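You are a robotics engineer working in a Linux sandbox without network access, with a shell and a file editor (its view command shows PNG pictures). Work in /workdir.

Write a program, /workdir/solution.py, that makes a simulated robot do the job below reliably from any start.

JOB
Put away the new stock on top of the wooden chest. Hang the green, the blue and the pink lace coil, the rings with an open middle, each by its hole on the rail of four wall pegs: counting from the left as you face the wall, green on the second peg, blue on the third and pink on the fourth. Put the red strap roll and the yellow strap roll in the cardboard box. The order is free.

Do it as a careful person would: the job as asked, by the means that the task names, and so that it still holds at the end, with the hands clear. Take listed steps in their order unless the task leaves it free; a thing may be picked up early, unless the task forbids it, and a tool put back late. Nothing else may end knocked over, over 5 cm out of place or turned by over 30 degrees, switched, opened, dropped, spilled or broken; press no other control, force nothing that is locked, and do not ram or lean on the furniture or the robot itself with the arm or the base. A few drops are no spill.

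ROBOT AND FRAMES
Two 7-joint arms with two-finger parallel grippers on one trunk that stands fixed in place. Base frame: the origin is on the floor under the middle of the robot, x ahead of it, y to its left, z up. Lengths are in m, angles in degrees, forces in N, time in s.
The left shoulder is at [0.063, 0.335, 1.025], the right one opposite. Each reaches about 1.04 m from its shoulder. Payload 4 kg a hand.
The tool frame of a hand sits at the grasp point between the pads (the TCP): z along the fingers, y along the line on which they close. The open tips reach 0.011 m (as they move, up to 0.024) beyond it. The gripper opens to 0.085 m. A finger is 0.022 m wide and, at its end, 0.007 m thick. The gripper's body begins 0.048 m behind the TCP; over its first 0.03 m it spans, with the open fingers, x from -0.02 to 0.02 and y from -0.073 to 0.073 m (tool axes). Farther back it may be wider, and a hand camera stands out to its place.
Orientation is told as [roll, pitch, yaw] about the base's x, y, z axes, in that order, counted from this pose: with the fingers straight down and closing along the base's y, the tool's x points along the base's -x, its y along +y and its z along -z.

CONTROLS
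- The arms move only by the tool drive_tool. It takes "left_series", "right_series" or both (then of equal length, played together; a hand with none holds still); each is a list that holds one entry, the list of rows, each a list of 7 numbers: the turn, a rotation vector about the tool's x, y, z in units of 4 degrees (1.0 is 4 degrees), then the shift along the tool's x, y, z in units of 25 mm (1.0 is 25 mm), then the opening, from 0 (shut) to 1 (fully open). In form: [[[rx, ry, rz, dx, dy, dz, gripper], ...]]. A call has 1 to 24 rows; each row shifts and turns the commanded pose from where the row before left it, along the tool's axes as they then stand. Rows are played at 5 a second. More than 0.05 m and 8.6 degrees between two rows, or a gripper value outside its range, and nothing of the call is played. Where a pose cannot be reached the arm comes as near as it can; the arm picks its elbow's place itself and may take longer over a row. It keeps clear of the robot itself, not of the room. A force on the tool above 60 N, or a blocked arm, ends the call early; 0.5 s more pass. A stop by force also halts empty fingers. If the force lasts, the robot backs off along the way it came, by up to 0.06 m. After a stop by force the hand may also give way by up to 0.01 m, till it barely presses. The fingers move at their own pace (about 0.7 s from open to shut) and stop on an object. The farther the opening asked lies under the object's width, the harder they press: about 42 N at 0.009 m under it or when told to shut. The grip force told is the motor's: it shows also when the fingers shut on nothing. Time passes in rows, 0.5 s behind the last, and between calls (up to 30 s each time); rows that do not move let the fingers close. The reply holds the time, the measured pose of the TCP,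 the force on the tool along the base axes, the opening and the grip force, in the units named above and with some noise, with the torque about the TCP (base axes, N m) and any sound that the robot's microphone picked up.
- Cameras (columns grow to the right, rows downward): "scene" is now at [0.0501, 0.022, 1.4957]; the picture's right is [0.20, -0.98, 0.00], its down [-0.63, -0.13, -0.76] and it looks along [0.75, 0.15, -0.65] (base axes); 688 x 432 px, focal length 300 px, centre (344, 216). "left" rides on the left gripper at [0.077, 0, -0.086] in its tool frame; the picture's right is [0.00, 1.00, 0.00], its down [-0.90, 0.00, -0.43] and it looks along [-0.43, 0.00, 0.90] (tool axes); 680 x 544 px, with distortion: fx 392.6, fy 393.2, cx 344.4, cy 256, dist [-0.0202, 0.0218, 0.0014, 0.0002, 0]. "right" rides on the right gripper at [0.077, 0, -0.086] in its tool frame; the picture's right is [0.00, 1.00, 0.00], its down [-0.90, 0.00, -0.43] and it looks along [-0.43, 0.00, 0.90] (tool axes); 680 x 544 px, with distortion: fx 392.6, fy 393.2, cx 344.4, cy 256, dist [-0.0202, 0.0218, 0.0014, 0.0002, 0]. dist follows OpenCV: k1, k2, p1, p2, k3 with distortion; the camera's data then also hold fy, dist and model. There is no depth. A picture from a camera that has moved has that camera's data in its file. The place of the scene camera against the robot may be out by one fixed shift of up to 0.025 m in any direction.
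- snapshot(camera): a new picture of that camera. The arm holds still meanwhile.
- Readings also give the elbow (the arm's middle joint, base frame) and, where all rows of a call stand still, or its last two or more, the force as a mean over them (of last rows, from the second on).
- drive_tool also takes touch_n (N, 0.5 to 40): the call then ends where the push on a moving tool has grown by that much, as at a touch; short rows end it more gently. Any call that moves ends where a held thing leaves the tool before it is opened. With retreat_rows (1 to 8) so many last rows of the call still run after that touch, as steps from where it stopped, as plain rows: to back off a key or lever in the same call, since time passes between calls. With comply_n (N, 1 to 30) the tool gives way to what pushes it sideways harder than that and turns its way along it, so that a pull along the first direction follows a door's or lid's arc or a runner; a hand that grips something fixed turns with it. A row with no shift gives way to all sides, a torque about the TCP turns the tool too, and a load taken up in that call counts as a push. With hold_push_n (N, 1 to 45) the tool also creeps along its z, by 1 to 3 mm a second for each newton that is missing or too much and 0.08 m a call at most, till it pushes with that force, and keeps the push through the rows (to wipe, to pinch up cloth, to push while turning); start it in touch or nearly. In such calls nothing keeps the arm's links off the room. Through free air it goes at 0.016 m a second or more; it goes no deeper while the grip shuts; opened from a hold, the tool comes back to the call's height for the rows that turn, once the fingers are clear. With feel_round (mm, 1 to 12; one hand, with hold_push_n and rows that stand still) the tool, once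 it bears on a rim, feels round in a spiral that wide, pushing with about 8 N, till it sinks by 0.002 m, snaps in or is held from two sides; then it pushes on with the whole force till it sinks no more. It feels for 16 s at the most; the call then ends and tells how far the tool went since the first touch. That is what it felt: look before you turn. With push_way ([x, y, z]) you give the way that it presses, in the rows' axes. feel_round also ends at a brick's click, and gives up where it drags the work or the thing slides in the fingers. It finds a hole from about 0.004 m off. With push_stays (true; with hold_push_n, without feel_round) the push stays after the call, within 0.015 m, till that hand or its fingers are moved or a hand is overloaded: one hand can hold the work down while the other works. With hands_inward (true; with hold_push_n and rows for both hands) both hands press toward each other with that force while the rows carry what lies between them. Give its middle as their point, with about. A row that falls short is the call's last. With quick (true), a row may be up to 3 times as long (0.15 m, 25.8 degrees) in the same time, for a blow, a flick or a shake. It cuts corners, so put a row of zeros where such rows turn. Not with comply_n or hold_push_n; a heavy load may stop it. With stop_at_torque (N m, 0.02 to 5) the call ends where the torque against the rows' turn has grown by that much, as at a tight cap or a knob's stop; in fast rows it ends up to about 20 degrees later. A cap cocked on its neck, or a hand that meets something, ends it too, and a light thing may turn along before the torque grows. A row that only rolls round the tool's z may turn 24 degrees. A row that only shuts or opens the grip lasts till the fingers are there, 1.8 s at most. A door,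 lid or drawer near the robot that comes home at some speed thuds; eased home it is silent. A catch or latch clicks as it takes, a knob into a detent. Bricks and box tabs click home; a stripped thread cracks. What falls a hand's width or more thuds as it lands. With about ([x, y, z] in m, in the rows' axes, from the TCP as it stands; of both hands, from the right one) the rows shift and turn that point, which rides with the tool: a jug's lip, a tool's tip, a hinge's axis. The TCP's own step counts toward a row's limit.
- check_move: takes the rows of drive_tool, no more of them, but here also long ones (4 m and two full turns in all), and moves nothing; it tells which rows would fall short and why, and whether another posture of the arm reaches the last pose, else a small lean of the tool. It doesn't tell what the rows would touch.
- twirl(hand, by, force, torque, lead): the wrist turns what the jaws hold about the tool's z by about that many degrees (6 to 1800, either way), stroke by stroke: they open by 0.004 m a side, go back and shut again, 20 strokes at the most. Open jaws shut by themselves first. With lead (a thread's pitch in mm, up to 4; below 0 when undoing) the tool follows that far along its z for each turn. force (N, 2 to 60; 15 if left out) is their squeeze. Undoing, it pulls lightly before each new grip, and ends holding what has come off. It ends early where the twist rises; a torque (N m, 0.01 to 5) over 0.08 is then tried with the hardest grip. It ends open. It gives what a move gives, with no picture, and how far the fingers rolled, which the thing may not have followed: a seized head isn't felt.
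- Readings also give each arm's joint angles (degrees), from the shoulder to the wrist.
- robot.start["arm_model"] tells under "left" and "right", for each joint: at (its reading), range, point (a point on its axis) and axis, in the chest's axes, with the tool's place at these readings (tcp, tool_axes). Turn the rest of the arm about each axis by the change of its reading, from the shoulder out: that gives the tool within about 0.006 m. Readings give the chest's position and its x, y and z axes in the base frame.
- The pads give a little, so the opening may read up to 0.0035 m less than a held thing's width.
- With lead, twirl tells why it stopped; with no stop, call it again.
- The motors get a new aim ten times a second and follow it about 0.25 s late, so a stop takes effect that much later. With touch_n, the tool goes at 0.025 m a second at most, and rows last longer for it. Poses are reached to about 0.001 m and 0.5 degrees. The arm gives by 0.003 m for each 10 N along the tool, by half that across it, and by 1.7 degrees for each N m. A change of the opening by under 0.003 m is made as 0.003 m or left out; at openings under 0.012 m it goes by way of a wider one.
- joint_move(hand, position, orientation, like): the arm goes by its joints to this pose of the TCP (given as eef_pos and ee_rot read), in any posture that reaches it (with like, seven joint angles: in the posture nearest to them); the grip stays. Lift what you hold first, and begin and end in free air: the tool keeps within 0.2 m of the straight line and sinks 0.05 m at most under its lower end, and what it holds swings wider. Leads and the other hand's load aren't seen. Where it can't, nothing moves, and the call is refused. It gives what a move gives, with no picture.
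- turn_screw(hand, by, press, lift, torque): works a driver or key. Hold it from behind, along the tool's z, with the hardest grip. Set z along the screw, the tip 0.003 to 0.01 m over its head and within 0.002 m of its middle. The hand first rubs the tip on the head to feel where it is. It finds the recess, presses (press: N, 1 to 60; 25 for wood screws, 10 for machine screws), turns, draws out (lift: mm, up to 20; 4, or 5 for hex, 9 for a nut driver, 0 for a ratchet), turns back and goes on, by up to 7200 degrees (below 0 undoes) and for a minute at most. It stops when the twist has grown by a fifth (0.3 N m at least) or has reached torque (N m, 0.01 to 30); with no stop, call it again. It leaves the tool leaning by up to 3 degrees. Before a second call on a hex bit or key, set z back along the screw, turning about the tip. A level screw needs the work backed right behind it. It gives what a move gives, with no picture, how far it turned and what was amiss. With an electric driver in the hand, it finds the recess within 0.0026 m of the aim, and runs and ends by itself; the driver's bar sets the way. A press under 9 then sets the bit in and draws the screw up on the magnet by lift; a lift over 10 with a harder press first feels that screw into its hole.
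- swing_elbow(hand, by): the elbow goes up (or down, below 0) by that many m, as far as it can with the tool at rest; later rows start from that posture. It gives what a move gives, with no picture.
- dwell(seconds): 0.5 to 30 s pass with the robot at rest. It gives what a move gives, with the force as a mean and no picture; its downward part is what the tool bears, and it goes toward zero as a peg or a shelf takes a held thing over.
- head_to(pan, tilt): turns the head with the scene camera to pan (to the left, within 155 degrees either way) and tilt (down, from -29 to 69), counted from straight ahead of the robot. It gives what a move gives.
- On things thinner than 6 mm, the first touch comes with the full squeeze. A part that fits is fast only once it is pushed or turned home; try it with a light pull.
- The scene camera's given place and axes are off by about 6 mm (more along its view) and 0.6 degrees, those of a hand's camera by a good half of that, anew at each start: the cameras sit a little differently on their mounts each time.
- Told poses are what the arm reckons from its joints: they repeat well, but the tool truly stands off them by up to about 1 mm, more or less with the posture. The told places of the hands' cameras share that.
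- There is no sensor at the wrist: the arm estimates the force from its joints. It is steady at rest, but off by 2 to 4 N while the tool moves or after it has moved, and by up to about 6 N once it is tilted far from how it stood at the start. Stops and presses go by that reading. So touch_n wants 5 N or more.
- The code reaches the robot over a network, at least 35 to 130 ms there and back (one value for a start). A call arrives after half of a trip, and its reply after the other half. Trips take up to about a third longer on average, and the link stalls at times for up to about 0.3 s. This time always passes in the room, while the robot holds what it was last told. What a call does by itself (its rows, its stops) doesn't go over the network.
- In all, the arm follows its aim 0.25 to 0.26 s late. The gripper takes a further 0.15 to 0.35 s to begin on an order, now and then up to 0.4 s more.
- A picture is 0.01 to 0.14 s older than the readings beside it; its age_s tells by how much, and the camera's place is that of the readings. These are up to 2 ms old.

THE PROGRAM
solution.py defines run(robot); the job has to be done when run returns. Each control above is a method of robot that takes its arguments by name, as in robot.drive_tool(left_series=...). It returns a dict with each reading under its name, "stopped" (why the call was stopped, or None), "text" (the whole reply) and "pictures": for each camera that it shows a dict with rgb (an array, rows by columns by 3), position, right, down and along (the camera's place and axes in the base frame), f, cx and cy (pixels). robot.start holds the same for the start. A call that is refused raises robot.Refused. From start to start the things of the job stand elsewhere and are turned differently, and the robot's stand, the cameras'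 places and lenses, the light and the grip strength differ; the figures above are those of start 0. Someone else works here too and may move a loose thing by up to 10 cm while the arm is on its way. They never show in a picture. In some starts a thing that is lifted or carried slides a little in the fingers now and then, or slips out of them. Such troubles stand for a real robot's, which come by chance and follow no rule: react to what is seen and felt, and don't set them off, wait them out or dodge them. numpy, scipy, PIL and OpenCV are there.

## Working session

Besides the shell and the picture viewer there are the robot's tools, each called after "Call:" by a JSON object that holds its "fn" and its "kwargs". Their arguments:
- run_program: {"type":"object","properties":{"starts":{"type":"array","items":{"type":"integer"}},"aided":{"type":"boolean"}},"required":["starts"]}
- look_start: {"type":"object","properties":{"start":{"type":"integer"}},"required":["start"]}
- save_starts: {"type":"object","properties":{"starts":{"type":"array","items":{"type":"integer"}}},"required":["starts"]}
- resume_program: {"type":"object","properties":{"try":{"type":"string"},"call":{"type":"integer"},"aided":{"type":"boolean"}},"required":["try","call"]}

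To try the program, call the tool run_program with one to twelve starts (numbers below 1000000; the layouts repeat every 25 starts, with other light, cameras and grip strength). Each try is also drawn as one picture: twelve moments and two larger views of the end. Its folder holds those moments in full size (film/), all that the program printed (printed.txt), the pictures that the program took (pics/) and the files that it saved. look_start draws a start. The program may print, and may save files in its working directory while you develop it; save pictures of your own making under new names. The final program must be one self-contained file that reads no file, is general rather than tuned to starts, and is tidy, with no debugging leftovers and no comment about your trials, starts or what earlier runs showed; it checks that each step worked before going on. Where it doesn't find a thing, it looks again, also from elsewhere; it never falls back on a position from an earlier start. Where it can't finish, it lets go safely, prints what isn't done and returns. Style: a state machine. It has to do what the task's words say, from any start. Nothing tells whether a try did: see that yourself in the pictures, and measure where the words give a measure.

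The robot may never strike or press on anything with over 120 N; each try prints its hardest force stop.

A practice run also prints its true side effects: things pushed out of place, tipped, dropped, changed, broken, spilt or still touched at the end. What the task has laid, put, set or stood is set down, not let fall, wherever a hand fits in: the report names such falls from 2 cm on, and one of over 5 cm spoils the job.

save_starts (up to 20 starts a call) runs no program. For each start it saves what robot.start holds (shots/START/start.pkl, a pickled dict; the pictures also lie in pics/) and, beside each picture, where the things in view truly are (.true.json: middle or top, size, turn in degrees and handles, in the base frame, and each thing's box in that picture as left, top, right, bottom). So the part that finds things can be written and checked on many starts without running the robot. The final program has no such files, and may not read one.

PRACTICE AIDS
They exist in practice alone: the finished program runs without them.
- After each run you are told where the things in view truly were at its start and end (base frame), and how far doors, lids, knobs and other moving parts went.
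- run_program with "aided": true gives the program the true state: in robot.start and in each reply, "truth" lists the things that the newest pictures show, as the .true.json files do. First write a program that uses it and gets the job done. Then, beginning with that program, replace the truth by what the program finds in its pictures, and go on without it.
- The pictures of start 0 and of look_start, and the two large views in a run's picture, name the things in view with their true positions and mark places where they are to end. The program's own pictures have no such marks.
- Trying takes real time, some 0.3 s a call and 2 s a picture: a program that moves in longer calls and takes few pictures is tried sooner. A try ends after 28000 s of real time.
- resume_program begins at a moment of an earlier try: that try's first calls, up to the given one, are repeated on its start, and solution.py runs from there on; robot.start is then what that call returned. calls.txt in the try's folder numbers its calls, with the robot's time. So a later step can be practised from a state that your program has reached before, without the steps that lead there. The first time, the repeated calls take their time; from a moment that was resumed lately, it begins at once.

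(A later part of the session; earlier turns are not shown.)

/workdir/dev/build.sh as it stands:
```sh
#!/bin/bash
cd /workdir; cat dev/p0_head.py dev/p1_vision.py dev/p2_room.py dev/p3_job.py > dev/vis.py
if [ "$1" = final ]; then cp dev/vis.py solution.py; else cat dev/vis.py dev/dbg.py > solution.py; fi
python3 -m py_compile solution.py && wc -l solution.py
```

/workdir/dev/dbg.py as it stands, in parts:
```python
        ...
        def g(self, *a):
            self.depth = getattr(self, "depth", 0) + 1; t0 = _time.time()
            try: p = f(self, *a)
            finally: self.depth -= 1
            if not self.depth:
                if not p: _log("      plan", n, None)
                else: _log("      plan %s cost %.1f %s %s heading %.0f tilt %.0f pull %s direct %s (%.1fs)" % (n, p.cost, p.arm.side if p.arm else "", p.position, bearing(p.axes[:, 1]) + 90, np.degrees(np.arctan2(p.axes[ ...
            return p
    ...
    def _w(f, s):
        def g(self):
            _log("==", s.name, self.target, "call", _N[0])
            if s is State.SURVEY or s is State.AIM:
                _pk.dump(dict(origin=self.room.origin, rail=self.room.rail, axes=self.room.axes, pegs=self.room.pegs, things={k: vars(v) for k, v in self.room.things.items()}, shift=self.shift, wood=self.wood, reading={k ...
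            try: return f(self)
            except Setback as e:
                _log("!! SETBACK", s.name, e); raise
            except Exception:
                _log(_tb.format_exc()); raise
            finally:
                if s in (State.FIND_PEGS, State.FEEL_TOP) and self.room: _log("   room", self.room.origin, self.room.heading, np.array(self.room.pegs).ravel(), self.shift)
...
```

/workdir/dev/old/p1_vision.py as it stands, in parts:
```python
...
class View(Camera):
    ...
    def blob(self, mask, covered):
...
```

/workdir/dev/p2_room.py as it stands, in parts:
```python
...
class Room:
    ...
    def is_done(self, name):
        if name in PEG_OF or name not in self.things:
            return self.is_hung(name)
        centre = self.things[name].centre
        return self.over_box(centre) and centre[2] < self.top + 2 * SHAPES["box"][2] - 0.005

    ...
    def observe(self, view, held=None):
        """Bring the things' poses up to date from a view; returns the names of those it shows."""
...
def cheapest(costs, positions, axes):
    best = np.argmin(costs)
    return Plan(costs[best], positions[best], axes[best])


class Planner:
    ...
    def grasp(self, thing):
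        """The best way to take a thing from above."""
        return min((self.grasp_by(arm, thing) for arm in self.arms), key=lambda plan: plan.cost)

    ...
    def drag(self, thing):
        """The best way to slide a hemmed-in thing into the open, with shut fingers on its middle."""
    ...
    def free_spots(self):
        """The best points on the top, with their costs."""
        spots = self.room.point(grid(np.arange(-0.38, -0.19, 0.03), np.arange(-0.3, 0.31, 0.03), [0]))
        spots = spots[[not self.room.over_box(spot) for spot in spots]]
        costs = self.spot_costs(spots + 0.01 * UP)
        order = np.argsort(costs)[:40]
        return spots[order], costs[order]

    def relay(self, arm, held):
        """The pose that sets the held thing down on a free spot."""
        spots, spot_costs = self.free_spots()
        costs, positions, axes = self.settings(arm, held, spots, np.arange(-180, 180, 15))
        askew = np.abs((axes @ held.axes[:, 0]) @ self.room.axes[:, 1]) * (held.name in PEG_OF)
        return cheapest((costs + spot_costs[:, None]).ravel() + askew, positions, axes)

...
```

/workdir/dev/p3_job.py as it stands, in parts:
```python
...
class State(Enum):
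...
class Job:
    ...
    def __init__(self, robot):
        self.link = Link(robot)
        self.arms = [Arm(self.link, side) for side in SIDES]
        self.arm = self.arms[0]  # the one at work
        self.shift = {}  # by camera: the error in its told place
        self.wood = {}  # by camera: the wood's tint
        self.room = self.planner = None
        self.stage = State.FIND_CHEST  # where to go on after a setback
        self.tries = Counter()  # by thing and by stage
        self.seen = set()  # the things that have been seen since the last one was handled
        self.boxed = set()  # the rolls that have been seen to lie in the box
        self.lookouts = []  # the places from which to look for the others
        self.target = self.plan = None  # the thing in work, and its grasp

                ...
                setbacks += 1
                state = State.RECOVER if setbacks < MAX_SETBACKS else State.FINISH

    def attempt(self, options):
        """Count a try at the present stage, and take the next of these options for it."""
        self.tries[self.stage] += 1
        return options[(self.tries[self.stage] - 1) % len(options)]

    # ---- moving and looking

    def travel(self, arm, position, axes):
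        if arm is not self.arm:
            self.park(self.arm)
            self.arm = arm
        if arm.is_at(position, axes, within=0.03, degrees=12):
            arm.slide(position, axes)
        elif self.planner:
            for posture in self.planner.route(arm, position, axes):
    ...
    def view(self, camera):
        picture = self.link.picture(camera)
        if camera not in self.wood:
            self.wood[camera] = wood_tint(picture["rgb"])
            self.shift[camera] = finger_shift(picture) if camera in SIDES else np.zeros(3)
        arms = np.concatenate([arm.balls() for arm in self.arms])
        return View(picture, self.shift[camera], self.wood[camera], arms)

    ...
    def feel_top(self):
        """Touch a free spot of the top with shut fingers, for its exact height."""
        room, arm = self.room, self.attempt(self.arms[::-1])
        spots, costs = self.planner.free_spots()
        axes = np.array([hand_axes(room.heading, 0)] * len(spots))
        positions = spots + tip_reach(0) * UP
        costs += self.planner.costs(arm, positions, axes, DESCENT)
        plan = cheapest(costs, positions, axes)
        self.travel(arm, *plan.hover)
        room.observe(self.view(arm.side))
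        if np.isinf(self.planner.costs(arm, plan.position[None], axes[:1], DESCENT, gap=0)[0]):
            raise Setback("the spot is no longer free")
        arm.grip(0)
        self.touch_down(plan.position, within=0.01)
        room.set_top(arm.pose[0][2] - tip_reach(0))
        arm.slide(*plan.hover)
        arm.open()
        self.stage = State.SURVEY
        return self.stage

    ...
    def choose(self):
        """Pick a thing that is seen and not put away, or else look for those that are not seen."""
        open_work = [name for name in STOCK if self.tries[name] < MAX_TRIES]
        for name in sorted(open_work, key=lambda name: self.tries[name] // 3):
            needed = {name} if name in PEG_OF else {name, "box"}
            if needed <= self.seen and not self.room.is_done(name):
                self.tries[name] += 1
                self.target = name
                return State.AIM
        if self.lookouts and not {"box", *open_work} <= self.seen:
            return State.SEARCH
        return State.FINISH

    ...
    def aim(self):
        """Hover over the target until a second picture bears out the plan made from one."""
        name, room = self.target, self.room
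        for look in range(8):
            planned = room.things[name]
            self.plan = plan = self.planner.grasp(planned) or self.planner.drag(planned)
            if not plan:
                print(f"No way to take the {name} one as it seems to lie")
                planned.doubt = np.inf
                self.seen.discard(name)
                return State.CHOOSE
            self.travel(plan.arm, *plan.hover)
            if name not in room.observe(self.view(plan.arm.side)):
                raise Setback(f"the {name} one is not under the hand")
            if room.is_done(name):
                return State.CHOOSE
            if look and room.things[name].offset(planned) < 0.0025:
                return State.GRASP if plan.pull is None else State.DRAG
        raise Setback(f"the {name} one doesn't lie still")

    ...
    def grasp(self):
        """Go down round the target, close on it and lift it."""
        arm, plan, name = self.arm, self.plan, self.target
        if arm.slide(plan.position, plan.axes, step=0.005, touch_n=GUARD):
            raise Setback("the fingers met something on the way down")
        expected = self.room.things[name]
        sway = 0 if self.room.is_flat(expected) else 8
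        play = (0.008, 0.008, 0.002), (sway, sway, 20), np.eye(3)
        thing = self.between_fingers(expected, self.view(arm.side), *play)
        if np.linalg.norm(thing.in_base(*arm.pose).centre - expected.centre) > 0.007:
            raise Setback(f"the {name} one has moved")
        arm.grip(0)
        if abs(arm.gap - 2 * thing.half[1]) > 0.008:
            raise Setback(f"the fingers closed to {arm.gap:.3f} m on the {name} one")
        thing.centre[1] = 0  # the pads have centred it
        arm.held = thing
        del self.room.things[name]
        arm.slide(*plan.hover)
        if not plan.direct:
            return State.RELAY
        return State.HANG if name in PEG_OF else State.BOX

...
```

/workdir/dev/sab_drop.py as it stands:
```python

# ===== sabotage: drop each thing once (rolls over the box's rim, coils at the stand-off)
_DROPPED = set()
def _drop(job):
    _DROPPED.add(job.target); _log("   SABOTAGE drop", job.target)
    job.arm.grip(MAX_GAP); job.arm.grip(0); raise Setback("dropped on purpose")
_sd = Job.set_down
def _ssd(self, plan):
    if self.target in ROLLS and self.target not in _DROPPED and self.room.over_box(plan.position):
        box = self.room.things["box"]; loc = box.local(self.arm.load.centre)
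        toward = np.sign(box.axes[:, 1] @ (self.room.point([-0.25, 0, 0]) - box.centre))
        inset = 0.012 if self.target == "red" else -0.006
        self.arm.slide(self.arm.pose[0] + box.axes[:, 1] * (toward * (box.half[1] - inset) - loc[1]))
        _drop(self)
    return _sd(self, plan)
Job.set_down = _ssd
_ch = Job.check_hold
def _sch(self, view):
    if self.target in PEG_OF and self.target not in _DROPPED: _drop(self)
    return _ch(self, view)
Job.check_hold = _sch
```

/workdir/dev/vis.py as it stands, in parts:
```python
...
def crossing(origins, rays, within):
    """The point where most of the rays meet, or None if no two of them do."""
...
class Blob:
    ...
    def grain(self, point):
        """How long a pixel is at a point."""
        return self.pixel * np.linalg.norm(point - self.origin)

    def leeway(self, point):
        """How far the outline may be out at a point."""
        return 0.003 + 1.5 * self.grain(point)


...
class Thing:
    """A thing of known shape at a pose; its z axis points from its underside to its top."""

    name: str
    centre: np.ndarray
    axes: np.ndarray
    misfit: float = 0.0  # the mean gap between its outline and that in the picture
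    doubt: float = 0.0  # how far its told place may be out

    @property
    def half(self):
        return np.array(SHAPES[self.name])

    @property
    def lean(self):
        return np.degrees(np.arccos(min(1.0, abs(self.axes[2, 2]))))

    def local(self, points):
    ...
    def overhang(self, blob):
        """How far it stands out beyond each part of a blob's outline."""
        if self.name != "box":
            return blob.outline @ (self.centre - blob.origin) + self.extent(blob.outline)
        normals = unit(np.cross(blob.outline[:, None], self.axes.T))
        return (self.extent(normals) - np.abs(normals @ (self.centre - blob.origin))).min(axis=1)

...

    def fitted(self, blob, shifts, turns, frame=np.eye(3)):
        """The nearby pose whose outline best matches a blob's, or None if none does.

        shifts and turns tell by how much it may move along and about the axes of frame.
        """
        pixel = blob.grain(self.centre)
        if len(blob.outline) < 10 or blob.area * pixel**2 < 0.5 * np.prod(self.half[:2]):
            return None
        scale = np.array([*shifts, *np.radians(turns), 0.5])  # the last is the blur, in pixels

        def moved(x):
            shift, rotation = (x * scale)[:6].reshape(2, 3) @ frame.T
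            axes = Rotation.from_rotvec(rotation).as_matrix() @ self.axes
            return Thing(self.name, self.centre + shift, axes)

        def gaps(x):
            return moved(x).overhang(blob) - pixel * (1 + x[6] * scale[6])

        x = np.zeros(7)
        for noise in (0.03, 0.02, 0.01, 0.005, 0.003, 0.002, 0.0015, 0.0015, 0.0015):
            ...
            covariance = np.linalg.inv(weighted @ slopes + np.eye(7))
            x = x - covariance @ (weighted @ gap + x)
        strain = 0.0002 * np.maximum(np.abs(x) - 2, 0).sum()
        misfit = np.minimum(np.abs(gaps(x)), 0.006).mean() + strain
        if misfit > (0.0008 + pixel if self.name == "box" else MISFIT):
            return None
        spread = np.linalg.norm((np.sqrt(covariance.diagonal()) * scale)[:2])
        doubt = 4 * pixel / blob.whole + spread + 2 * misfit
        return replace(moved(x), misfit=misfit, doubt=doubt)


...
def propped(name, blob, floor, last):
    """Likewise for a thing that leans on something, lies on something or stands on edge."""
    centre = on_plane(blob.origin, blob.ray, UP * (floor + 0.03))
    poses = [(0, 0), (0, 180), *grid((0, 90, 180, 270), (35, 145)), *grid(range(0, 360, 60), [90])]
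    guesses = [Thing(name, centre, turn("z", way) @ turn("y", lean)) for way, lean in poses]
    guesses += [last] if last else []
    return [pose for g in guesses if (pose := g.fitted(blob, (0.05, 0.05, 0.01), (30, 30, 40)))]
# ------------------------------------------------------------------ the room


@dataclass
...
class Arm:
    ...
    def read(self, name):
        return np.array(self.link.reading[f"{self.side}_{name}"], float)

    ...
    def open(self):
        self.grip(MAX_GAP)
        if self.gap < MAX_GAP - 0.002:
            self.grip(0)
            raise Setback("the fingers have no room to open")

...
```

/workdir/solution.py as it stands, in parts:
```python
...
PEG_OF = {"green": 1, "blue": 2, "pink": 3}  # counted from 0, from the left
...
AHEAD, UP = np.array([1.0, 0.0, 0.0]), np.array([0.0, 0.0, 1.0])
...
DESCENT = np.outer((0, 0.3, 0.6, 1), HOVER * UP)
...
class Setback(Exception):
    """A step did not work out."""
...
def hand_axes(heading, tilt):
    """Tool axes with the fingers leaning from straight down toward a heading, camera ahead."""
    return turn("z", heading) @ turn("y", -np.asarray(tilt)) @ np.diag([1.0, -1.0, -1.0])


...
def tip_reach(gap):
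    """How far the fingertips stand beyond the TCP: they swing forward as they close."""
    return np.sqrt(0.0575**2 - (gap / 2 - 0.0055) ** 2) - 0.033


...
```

View /tmp/m.png

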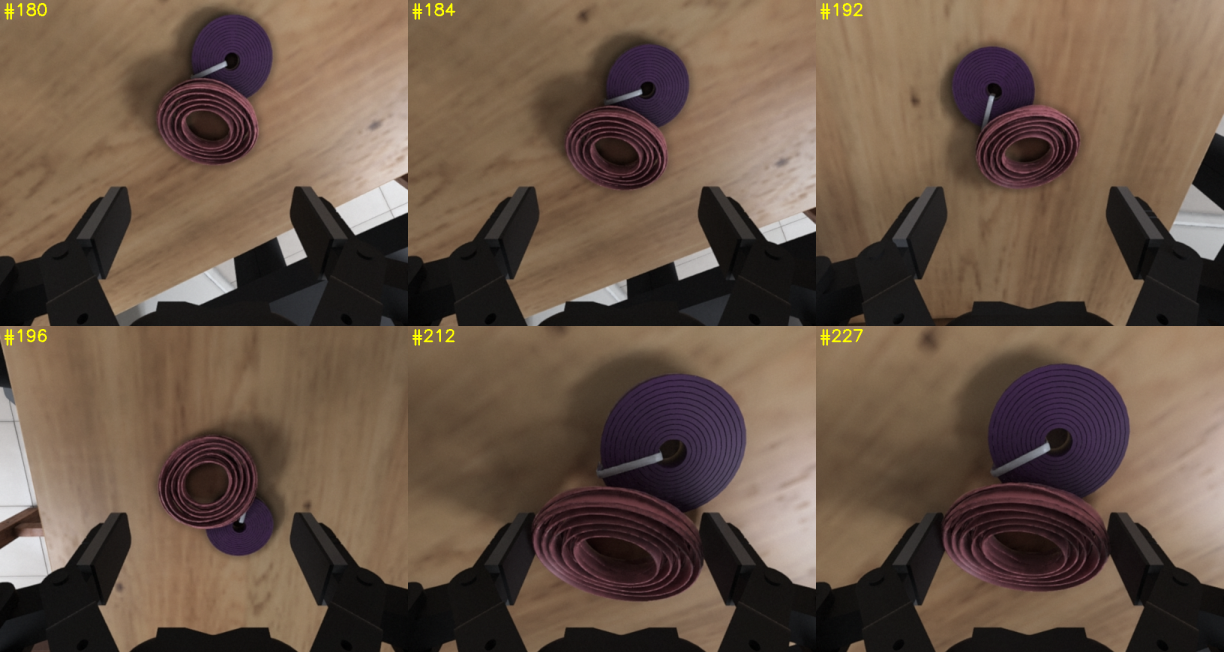

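```bash
cd /workdir/dev; python3 - <<'EOF'
def sub(f,a,b):
    s=open(f).read(); assert s.count(a)==1,(f,a,s.count(a)); open(f,'w').write(s.replace(a,b))
sub('p1_vision.py','''    doubt: float = 0.0  # how far its told place may be out
''','''    doubt: float = 0.0  # how far its told place may be out
    blobs: tuple = ()  # those that it was fitted to, the newest first
''')
sub('p1_vision.py','''    def fitted(self, blob, shifts, turns, frame=np.eye(3)):
        """The nearby pose whose outline best matches a blob's, or None if none does.
''','''    def fitted(self, blob, shifts, turns, frame=np.eye(3), earlier=()):
        """The nearby pose that best matches a blob, and any earlier ones; None if none does.
''')
sub('p1_vision.py','''        def gaps(x):
            return moved(x).overhang(blob) - pixel * (1 + x[6] * scale[6])
''','''        def gaps(x):
            thing, blur = moved(x), 1 + x[6] * scale[6]
            return np.concatenate([thing.overhang(b) - blur * b.grain(thing.centre) for b in blobs])
''')
sub('p1_vision.py','''        pixel = blob.grain(self.centre)
        if len''','''        pixel, blobs = blob.grain(self.centre), (blob, *earlier)
        if len''')
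sub('p1_vision.py','''misfit=misfit, doubt=doubt)''','''misfit=misfit, doubt=doubt, blobs=blobs)''')
sub('p1_vision.py','''    guesses += [last] if last else []
    return [pose for g in guesses if (pose := g.fitted(blob, (0.05, 0.05, 0.01), (30, 30, 40)))]
''','''    guesses += [last] if last else []
    earlier = [other for other in last.blobs if blob.pairs_with(other)][:2] if last else []
    fits = [g.fitted(blob, (0.05, 0.05, 0.01), (30, 30, 40), earlier=earlier) for g in guesses]
    return [pose for pose in fits if pose]
''')
sub('p1_vision.py','''    def leeway(self, point):''','''    def pairs_with(self, other):
        """Whether the two are close views of one place, from different sides."""
        point = crossing([self.origin, other.origin], [self.ray, other.ray], 0.003)
        if point is None or np.linalg.norm(self.origin - other.origin) < 0.015:
            return False
        return max(self.grain(point), other.grain(point)) < 0.001

    def leeway(self, point):''')
EOF
cat p0_head.py p1_vision.py p2_room.py p3_job.py > vis.py; python3 t_obs.py 020_start58 178 240 pink
```

```text
#178 scene SURVEY pink 1.5s
    pink [ 0.598 -0.211  0.893] yaw 53 lean 86 mf 0.4 dbt 30.1 ('[0.61, -0.218, 0.875]', '29', '166')
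#180 right AIM pink 1.5s
    pink [ 0.615 -0.219  0.887] yaw 89 lean 28 mf 0.3 dbt 5.1 ('[0.61, -0.218, 0.875]', '29', '166')
#182 right AIM pink 1.3s
    pink [ 0.612 -0.218  0.878] yaw 54 lean 18 mf 0.4 dbt 4.8 ('[0.61, -0.218, 0.875]', '29', '166')
#184 right AIM pink 1.4s
    pink [ 0.611 -0.218  0.875] yaw 39 lean 15 mf 0.4 dbt 4.2 ('[0.61, -0.218, 0.875]', '29', '166')
#186 right AIM pink 1.5s
    pink [ 0.611 -0.218  0.875] yaw 33 lean 14 mf 0.4 dbt 3.9 ('[0.61, -0.218, 0.875]', '29', '166')
#188 right AIM pink 1.4s
    pink [ 0.611 -0.218  0.876] yaw 33 lean 14 mf 0.4 dbt 4.3 ('[0.61, -0.218, 0.875]', '29', '166')
#190 right AIM pink 1.7s
    pink [ 0.611 -0.218  0.876] yaw 33 lean 14 mf 0.4 dbt 4.2 ('[0.61, -0.218, 0.875]', '29', '166')
#192 right AIM pink 1.6s
    pink [ 0.611 -0.218  0.875] yaw 29 lean 14 mf 0.4 dbt 4.2 ('[0.61, -0.218, 0.875]', '29', '166')
#196 right AIM pink 1.5s
    pink [ 0.611 -0.218  0.875] yaw 29 lean 14 mf 0.3 dbt 3.8 ('[0.61, -0.218, 0.875]', '29', '166')
#200 scene SURVEY pink 1.7s
#202 right AIM pink 1.4s
    pink [ 0.611 -0.218  0.875] yaw 29 lean 13 mf 0.3 dbt 3.7 ('[0.61, -0.218, 0.875]', '29', '166')
#204 right AIM pink 1.5s
    pink [ 0.61  -0.216  0.882] yaw 30 lean 15 mf 0.5 dbt 4.9 ('[0.61, -0.218, 0.875]', '29', '166')
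#206 right AIM pink 1.4s
    pink [ 0.61  -0.215  0.882] yaw 29 lean 17 mf 0.5 dbt 4.2 ('[0.61, -0.218, 0.875]', '29', '166')
#208 right AIM pink 1.4s
    pink [ 0.611 -0.218  0.874] yaw 30 lean 13 mf 0.4 dbt 3.7 ('[0.61, -0.218, 0.875]', '29', '166')
#210 right AIM pink 1.4s
    pink [ 0.611 -0.218  0.874] yaw 30 lean 13 mf 0.4 dbt 3.8 ('[0.61, -0.218, 0.875]', '29', '166')
#217 scene SURVEY pink 1.3s
    pink [ 0.626 -0.221  0.871] yaw 176 lean 0 mf 0.5 dbt 23.1 ('[0.61, -0.218, 0.875]', '29', '166')
#219 right AIM pink 1.1s
    pink [ 0.613 -0.219  0.879] yaw 16 lean 17 mf 0.3 dbt 4.8 ('[0.61, -0.218, 0.875]', '29', '166')
#221 right AIM pink 1.4s
    pink [ 0.614 -0.22   0.882] yaw 5 lean 20 mf 0.3 dbt 4.8 ('[0.61, -0.218, 0.875]', '29', '166')
#223 right AIM pink 1.5s
    pink [ 0.611 -0.218  0.876] yaw 25 lean 14 mf 0.4 dbt 3.8 ('[0.61, -0.218, 0.875]', '29', '166')
#225 right AIM pink 1.5s
    pink [ 0.611 -0.218  0.876] yaw 28 lean 14 mf 0.4 dbt 4.0 ('[0.61, -0.218, 0.875]', '29', '166')
#232 scene SURVEY pink 1.7s
    pink [ 0.597 -0.21   0.892] yaw 61 lean 89 mf 0.4 dbt 30.7 ('[0.61, -0.218, 0.875]', '29', '166')
#234 right AIM pink 1.5s
    pink [ 0.611 -0.218  0.888] yaw 28 lean 15 mf 0.4 dbt 5.1 ('[0.61, -0.218, 0.875]', '29', '166')
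#236 right AIM pink 1.3s
    pink [ 0.612 -0.214  0.88 ] yaw 55 lean 22 mf 0.4 dbt 5.0 ('[0.61, -0.218, 0.875]', '29', '166')
#238 right AIM pink 1.4s
    pink [ 0.61  -0.216  0.882] yaw 36 lean 14 mf 0.5 dbt 4.1 ('[0.61, -0.218, 0.875]', '29', '166')
#240 right AIM pink 1.9s
    pink [ 0.611 -0.218  0.875] yaw 32 lean 13 mf 0.3 dbt 3.5 ('[0.61, -0.218, 0.875]', '29', '166')
```

```bash
cd /workdir/dev; python3 - <<'EOF'
def sub(f,a,b):
    s=open(f).read(); assert s.count(a)==1,(f,a,s.count(a)); open(f,'w').write(s.replace(a,b))
sub('dbg.py','things={k: vars(v) for k','things={k: vars(replace(v, blobs=())) for k')
sub('p3_job.py','''        self.boxed = set()  # the rolls that have been seen to lie in the box
''','''        self.boxed = set()  # the rolls that have been seen in the box and are to stay as they lie
''')
sub('p3_job.py','''    # ---- moving and looking
''','''    def is_put_away(self, name):
        """Whether a thing needs no more work; a roll that fell into the box is laid down anew."""
        return self.room.is_done(name) and (name in PEG_OF or name in self.boxed)

    # ---- moving and looking
''')
sub('p3_job.py','''            if needed <= self.seen and not self.room.is_done(name):''','''            if needed <= self.seen and not self.is_put_away(name):''')
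sub('p3_job.py','''            self.plan = plan = self.planner.grasp(planned) or self.planner.drag(planned)
            if not plan:
''','''            plan = self.planner.grasp(planned)
            if not plan and room.is_done(name):
                self.boxed.add(name)  # no hand fits round it where it fell
                return State.CHOOSE
            self.plan = plan = plan or self.planner.drag(planned)
            if not plan:
''')
sub('p3_job.py','''            if room.is_done(name):
                return State.CHOOSE
            if look''','''            if self.is_put_away(name):
                return State.CHOOSE
            if look''')
sub('p3_job.py','''        del self.room.things[name]
''','''        del self.room.things[name]
        self.boxed.discard(name)
''')
sub('p3_job.py','''        room, arm = self.room, self.attempt(self.arms[::-1])
        spots, costs = self.planner.free_spots()
        axes = np.array([hand_axes(room.heading, 0)] * len(spots))
        positions = spots + tip_reach(0) * UP
        costs += self.planner.costs(arm, positions, axes, DESCENT)
        plan = cheapest(costs, positions, axes)
        self.travel(arm, *plan.hover)
        room.observe(self.view(arm.side))
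        if np.isinf(self.planner.costs(arm, plan.position[None], axes[:1], DESCENT, gap=0)[0]):
            raise Setback("the spot is no longer free")
''','''        room, arm = self.room, self.attempt(self.arms[::-1])
        plan = self.planner.probe(arm, *self.planner.free_spots())
        if not plan:
            raise Setback(f"the {arm.side} arm reaches no free spot")
        self.travel(arm, *plan.hover)
        room.observe(self.view(arm.side))
        if not self.planner.probe(arm, plan.position[None] - tip_reach(0) * UP, 0):
            raise Setback("the spot is no longer free")
''')
sub('p2_room.py','''    def relay(self, arm, held):''','''    def probe(self, arm, spots, spot_costs):
        """The pose in which shut fingers touch the top at one of these spots."""
        axes = np.array([hand_axes(self.room.heading, 0)] * len(spots))
        positions = spots + tip_reach(0) * UP
        return cheapest(self.costs(arm, positions, axes, DESCENT) + spot_costs, positions, axes)

    def relay(self, arm, held):''')
EOF
sed -i 's/inset = 0.012 if self.target == "red" else -0.006/inset = 0.012 if self.target == "red" else 0.05/; s/if self.target in PEG_OF and self.target not in _DROPPED/if self.target == "pink" and self.target not in _DROPPED/' sab_drop.py
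./build.sh; cat sab_drop.py >> ../solution.py; python3 -m py_compile ../solution.py
```

```text
1700 solution.py
```

Call:
{"fn": "run_program", "kwargs": {"starts": [52,54,58,59], "aided": true}}

```text
start 52: the program ran to its end; ended at 531 s after 252 calls; force stops 0; side effects: none; picture: runs/021_start52/film.png
truly, at the start (base frame, m): lace coil middle [0.594, -0.057, 0.871], turned -117.0 degrees; third coil peg top [0.885, -0.07, 1.162], turned -90.0 degrees; lace coil middle [0.563, 0.1, 0.871], turned -145.0 degrees; second coil peg top [0.885, 0.09, 1.162], turned -90.0 degrees; lace coil middle [0.576, -0.194, 0.871], turned 172.0 degrees; fourth coil peg top [0.885, -0.23, 1.162], turned -90.0 degrees; wide strap roll middle [0.772, -0.102, 0.869], turned 154.0 degrees; order box middle [0.776, 0.26, 0.885], turned -179.0 degrees; wide strap roll middle [0.857, 0.063, 0.869], turned -41.0 degrees
truly, at the end (base frame, m): lace coil middle [0.876, -0.071, 1.147], turned -83.0 degrees; third coil peg top [0.885, -0.07, 1.162], turned -90.0 degrees; lace coil middle [0.879, 0.09, 1.146], turned 29.0 degrees; second coil peg top [0.885, 0.09, 1.162], turned -90.0 degrees; lace coil middle [0.89, -0.232, 1.143], turned 29.0 degrees; fourth coil peg top [0.885, -0.23, 1.162], turned -90.0 degrees; wide strap roll middle [0.748, 0.246, 0.873], turned -110.0 degrees; order box middle [0.776, 0.26, 0.885], turned -179.0 degrees; wide strap roll middle [0.827, 0.272, 0.873], turned 121.0 degrees; small spray bottle middle [0.05, -0.55, 0.872], turned 0.0 degrees; narrow strap roll middle [0.691, -0.208, 0.866], turned 77.0 degrees
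truly, parts that move: top stock chest drawer slides from 0 (shut) to 343 (open) mm: 0 at the start, 0 to 0 on the way, 0 at the end; second stock chest drawer slides from 0 (shut) to 343 (open) mm: 0 at the start, 0 to 0 on the way, 0 at the end; bench power switch turns from -14 (shut) to 14 (open) degrees: -14 at the start, -14 to -14 on the way, -14 at the end
FEEL_TOP: something was felt under the hand, but at another height
BOX: dropped on purpose
RELAY: something was felt under the hand, but at another height
BOX: dropped on purpose
HANG: dropped on purpose
GRASP: the pink one has moved
No way to take the pink one as it seems to lie

start 54: the program ran to its end; ended at 486 s after 230 calls; force stops 0; side effects: chest roll yellow was dropped, not set down; wide strap roll was let fall 7 cm into its place; picture: runs/021_start54/film.png
truly, at the start (base frame, m): lace coil middle [0.511, -0.103, 0.871], turned 96.0 degrees; third coil peg top [0.835, -0.07, 1.162], turned -90.0 degrees; lace coil middle [0.501, 0.153, 0.871], turned 171.0 degrees; second coil peg top [0.835, 0.09, 1.162], turned -90.0 degrees; lace coil middle [0.494, -0.211, 0.871], turned 162.0 degrees; fourth coil peg top [0.835, -0.23, 1.162], turned -90.0 degrees; wide strap roll middle [0.753, 0.043, 0.869], turned -40.0 degrees; order box middle [0.733, 0.269, 0.885], turned 178.0 degrees; wide strap roll middle [0.763, -0.107, 0.869], turned 131.0 degrees
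truly, at the end (base frame, m): lace coil middle [0.833, -0.069, 1.143], turned 86.0 degrees; third coil peg top [0.835, -0.07, 1.162], turned -90.0 degrees; lace coil middle [0.831, 0.09, 1.145], turned 45.0 degrees; second coil peg top [0.835, 0.09, 1.162], turned -90.0 degrees; lace coil middle [0.836, -0.23, 1.145], turned -82.0 degrees; fourth coil peg top [0.835, -0.23, 1.162], turned -90.0 degrees; wide strap roll middle [0.783, 0.254, 0.873], turned 144.0 degrees; order box middle [0.733, 0.269, 0.885], turned 179.0 degrees; wide strap roll middle [0.704, 0.294, 0.873], turned 19.0 degrees; narrow strap roll middle [0.674, -0.21, 0.866], turned 78.0 degrees
truly, parts that move: top stock chest drawer slides from 0 (shut) to 343 (open) mm: 0 at the start, 0 to 0 on the way, 0 at the end; second stock chest drawer slides from 0 (shut) to 343 (open) mm: 0 at the start, 0 to 0 on the way, 0 at the end; bench power switch turns from -14 (shut) to 14 (open) degrees: -14 at the start, -14 to -14 on the way, -14 at the end
BOX: dropped on purpose
AIM: the red one doesn't lie still
BOX: dropped on purpose
HANG: dropped on purpose

start 58: the program ran to its end; ended at 480 s after 221 calls; force stops 0; side effects: chest roll red was dropped, not set down; wide strap roll was let fall 5 cm into its place; picture: runs/021_start58/film.png
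truly, at the start (base frame, m): lace coil middle [0.529, -0.048, 0.871], turned 117.0 degrees; third coil peg top [0.835, -0.12, 1.162], turned -90.0 degrees; lace coil middle [0.532, 0.082, 0.871], turned -151.0 degrees; second coil peg top [0.835, 0.04, 1.162], turned -90.0 degrees; lace coil middle [0.515, -0.203, 0.871], turned -158.0 degrees; fourth coil peg top [0.835, -0.28, 1.162], turned -90.0 degrees; wide strap roll middle [0.788, -0.019, 0.869], turned 159.0 degrees; order box middle [0.776, 0.135, 0.885], turned -171.0 degrees; wide strap roll middle [0.837, -0.328, 0.869], turned -131.0 degrees
truly, at the end (base frame, m): lace coil middle [0.832, -0.119, 1.143], turned 118.0 degrees; third coil peg top [0.835, -0.12, 1.162], turned -90.0 degrees; lace coil middle [0.83, 0.04, 1.146], turned 128.0 degrees; second coil peg top [0.835, 0.04, 1.162], turned -90.0 degrees; lace coil middle [0.831, -0.28, 1.146], turned -113.0 degrees; fourth coil peg top [0.835, -0.28, 1.162], turned -90.0 degrees; wide strap roll middle [0.748, 0.073, 0.901], turned -174.0 degrees; order box middle [0.776, 0.134, 0.885], turned -171.0 degrees; wide strap roll middle [0.755, 0.144, 0.873], turned 157.0 degrees; narrow strap roll middle [0.637, -0.258, 0.866], turned 76.0 degrees
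truly, parts that move: top stock chest drawer slides from 0 (shut) to 343 (open) mm: 0 at the start, 0 to 0 on the way, 0 at the end; second stock chest drawer slides from 0 (shut) to 343 (open) mm: 0 at the start, 0 to 0 on the way, 0 at the end
BOX: dropped on purpose
GRASP: stopped in row 4 (right hand): the held thing left the tool; the commanded pose is now the measured one
GRASP: stopped in row 4 (left hand): the held thing left the tool; the commanded pose is now the measured one
HANG: dropped on purpose
HANG: stopped in row 14 (right hand): the held thing left the tool; the commanded pose is now the measured one
BOX: dropped on purpose

start 59: the program ran to its end; ended at 388 s after 178 calls; force stops 0; side effects: chest roll yellow was dropped, not set down; wide strap roll was let fall 7 cm into its place; picture: runs/021_start59/film.png
truly, at the start (base frame, m): lace coil middle [0.612, 0.008, 0.871], turned -173.0 degrees; third coil peg top [0.885, -0.07, 1.162], turned -90.0 degrees; lace coil middle [0.551, 0.1, 0.871], turned 3.0 degrees; second coil peg top [0.885, 0.09, 1.162], turned -90.0 degrees; lace coil middle [0.575, -0.247, 0.871], turned 155.0 degrees; wide strap roll middle [0.832, 0.113, 0.869], turned 6.0 degrees; order box middle [0.698, 0.336, 0.885], turned 15.0 degrees; wide strap roll middle [0.722, 0.129, 0.869], turned 78.0 degrees
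truly, at the end (base frame, m): lace coil middle [0.879, -0.072, 1.146], turned -72.0 degrees; third coil peg top [0.885, -0.07, 1.162], turned -90.0 degrees; lace coil middle [0.883, 0.09, 1.143], turned 18.0 degrees; second coil peg top [0.885, 0.09, 1.162], turned -90.0 degrees; lace coil middle [0.891, -0.23, 1.143], turned -125.0 degrees; fourth coil peg top [0.885, -0.23, 1.162], turned -90.0 degrees; wide strap roll middle [0.645, 0.318, 0.873], turned 147.0 degrees; order box middle [0.698, 0.336, 0.885], turned 15.0 degrees; wide strap roll middle [0.74, 0.345, 0.873], turned 62.0 degrees; small spray bottle middle [0.05, -0.55, 0.872], turned 0.0 degrees
truly, parts that move: top stock chest drawer slides from 0 (shut) to 343 (open) mm: 0 at the start, 0 to 0 on the way, 0 at the end; bench power switch turns from -14 (shut) to 14 (open) degrees: -14 at the start, -14 to -14 on the way, -14 at the end; second stock chest drawer slides from 0 (shut) to 343 (open) mm: 0 at the start, 0 to 0 on the way, 0 at the end
BOX: dropped on purpose
BOX: dropped on purpose
HANG: dropped on purpose
```

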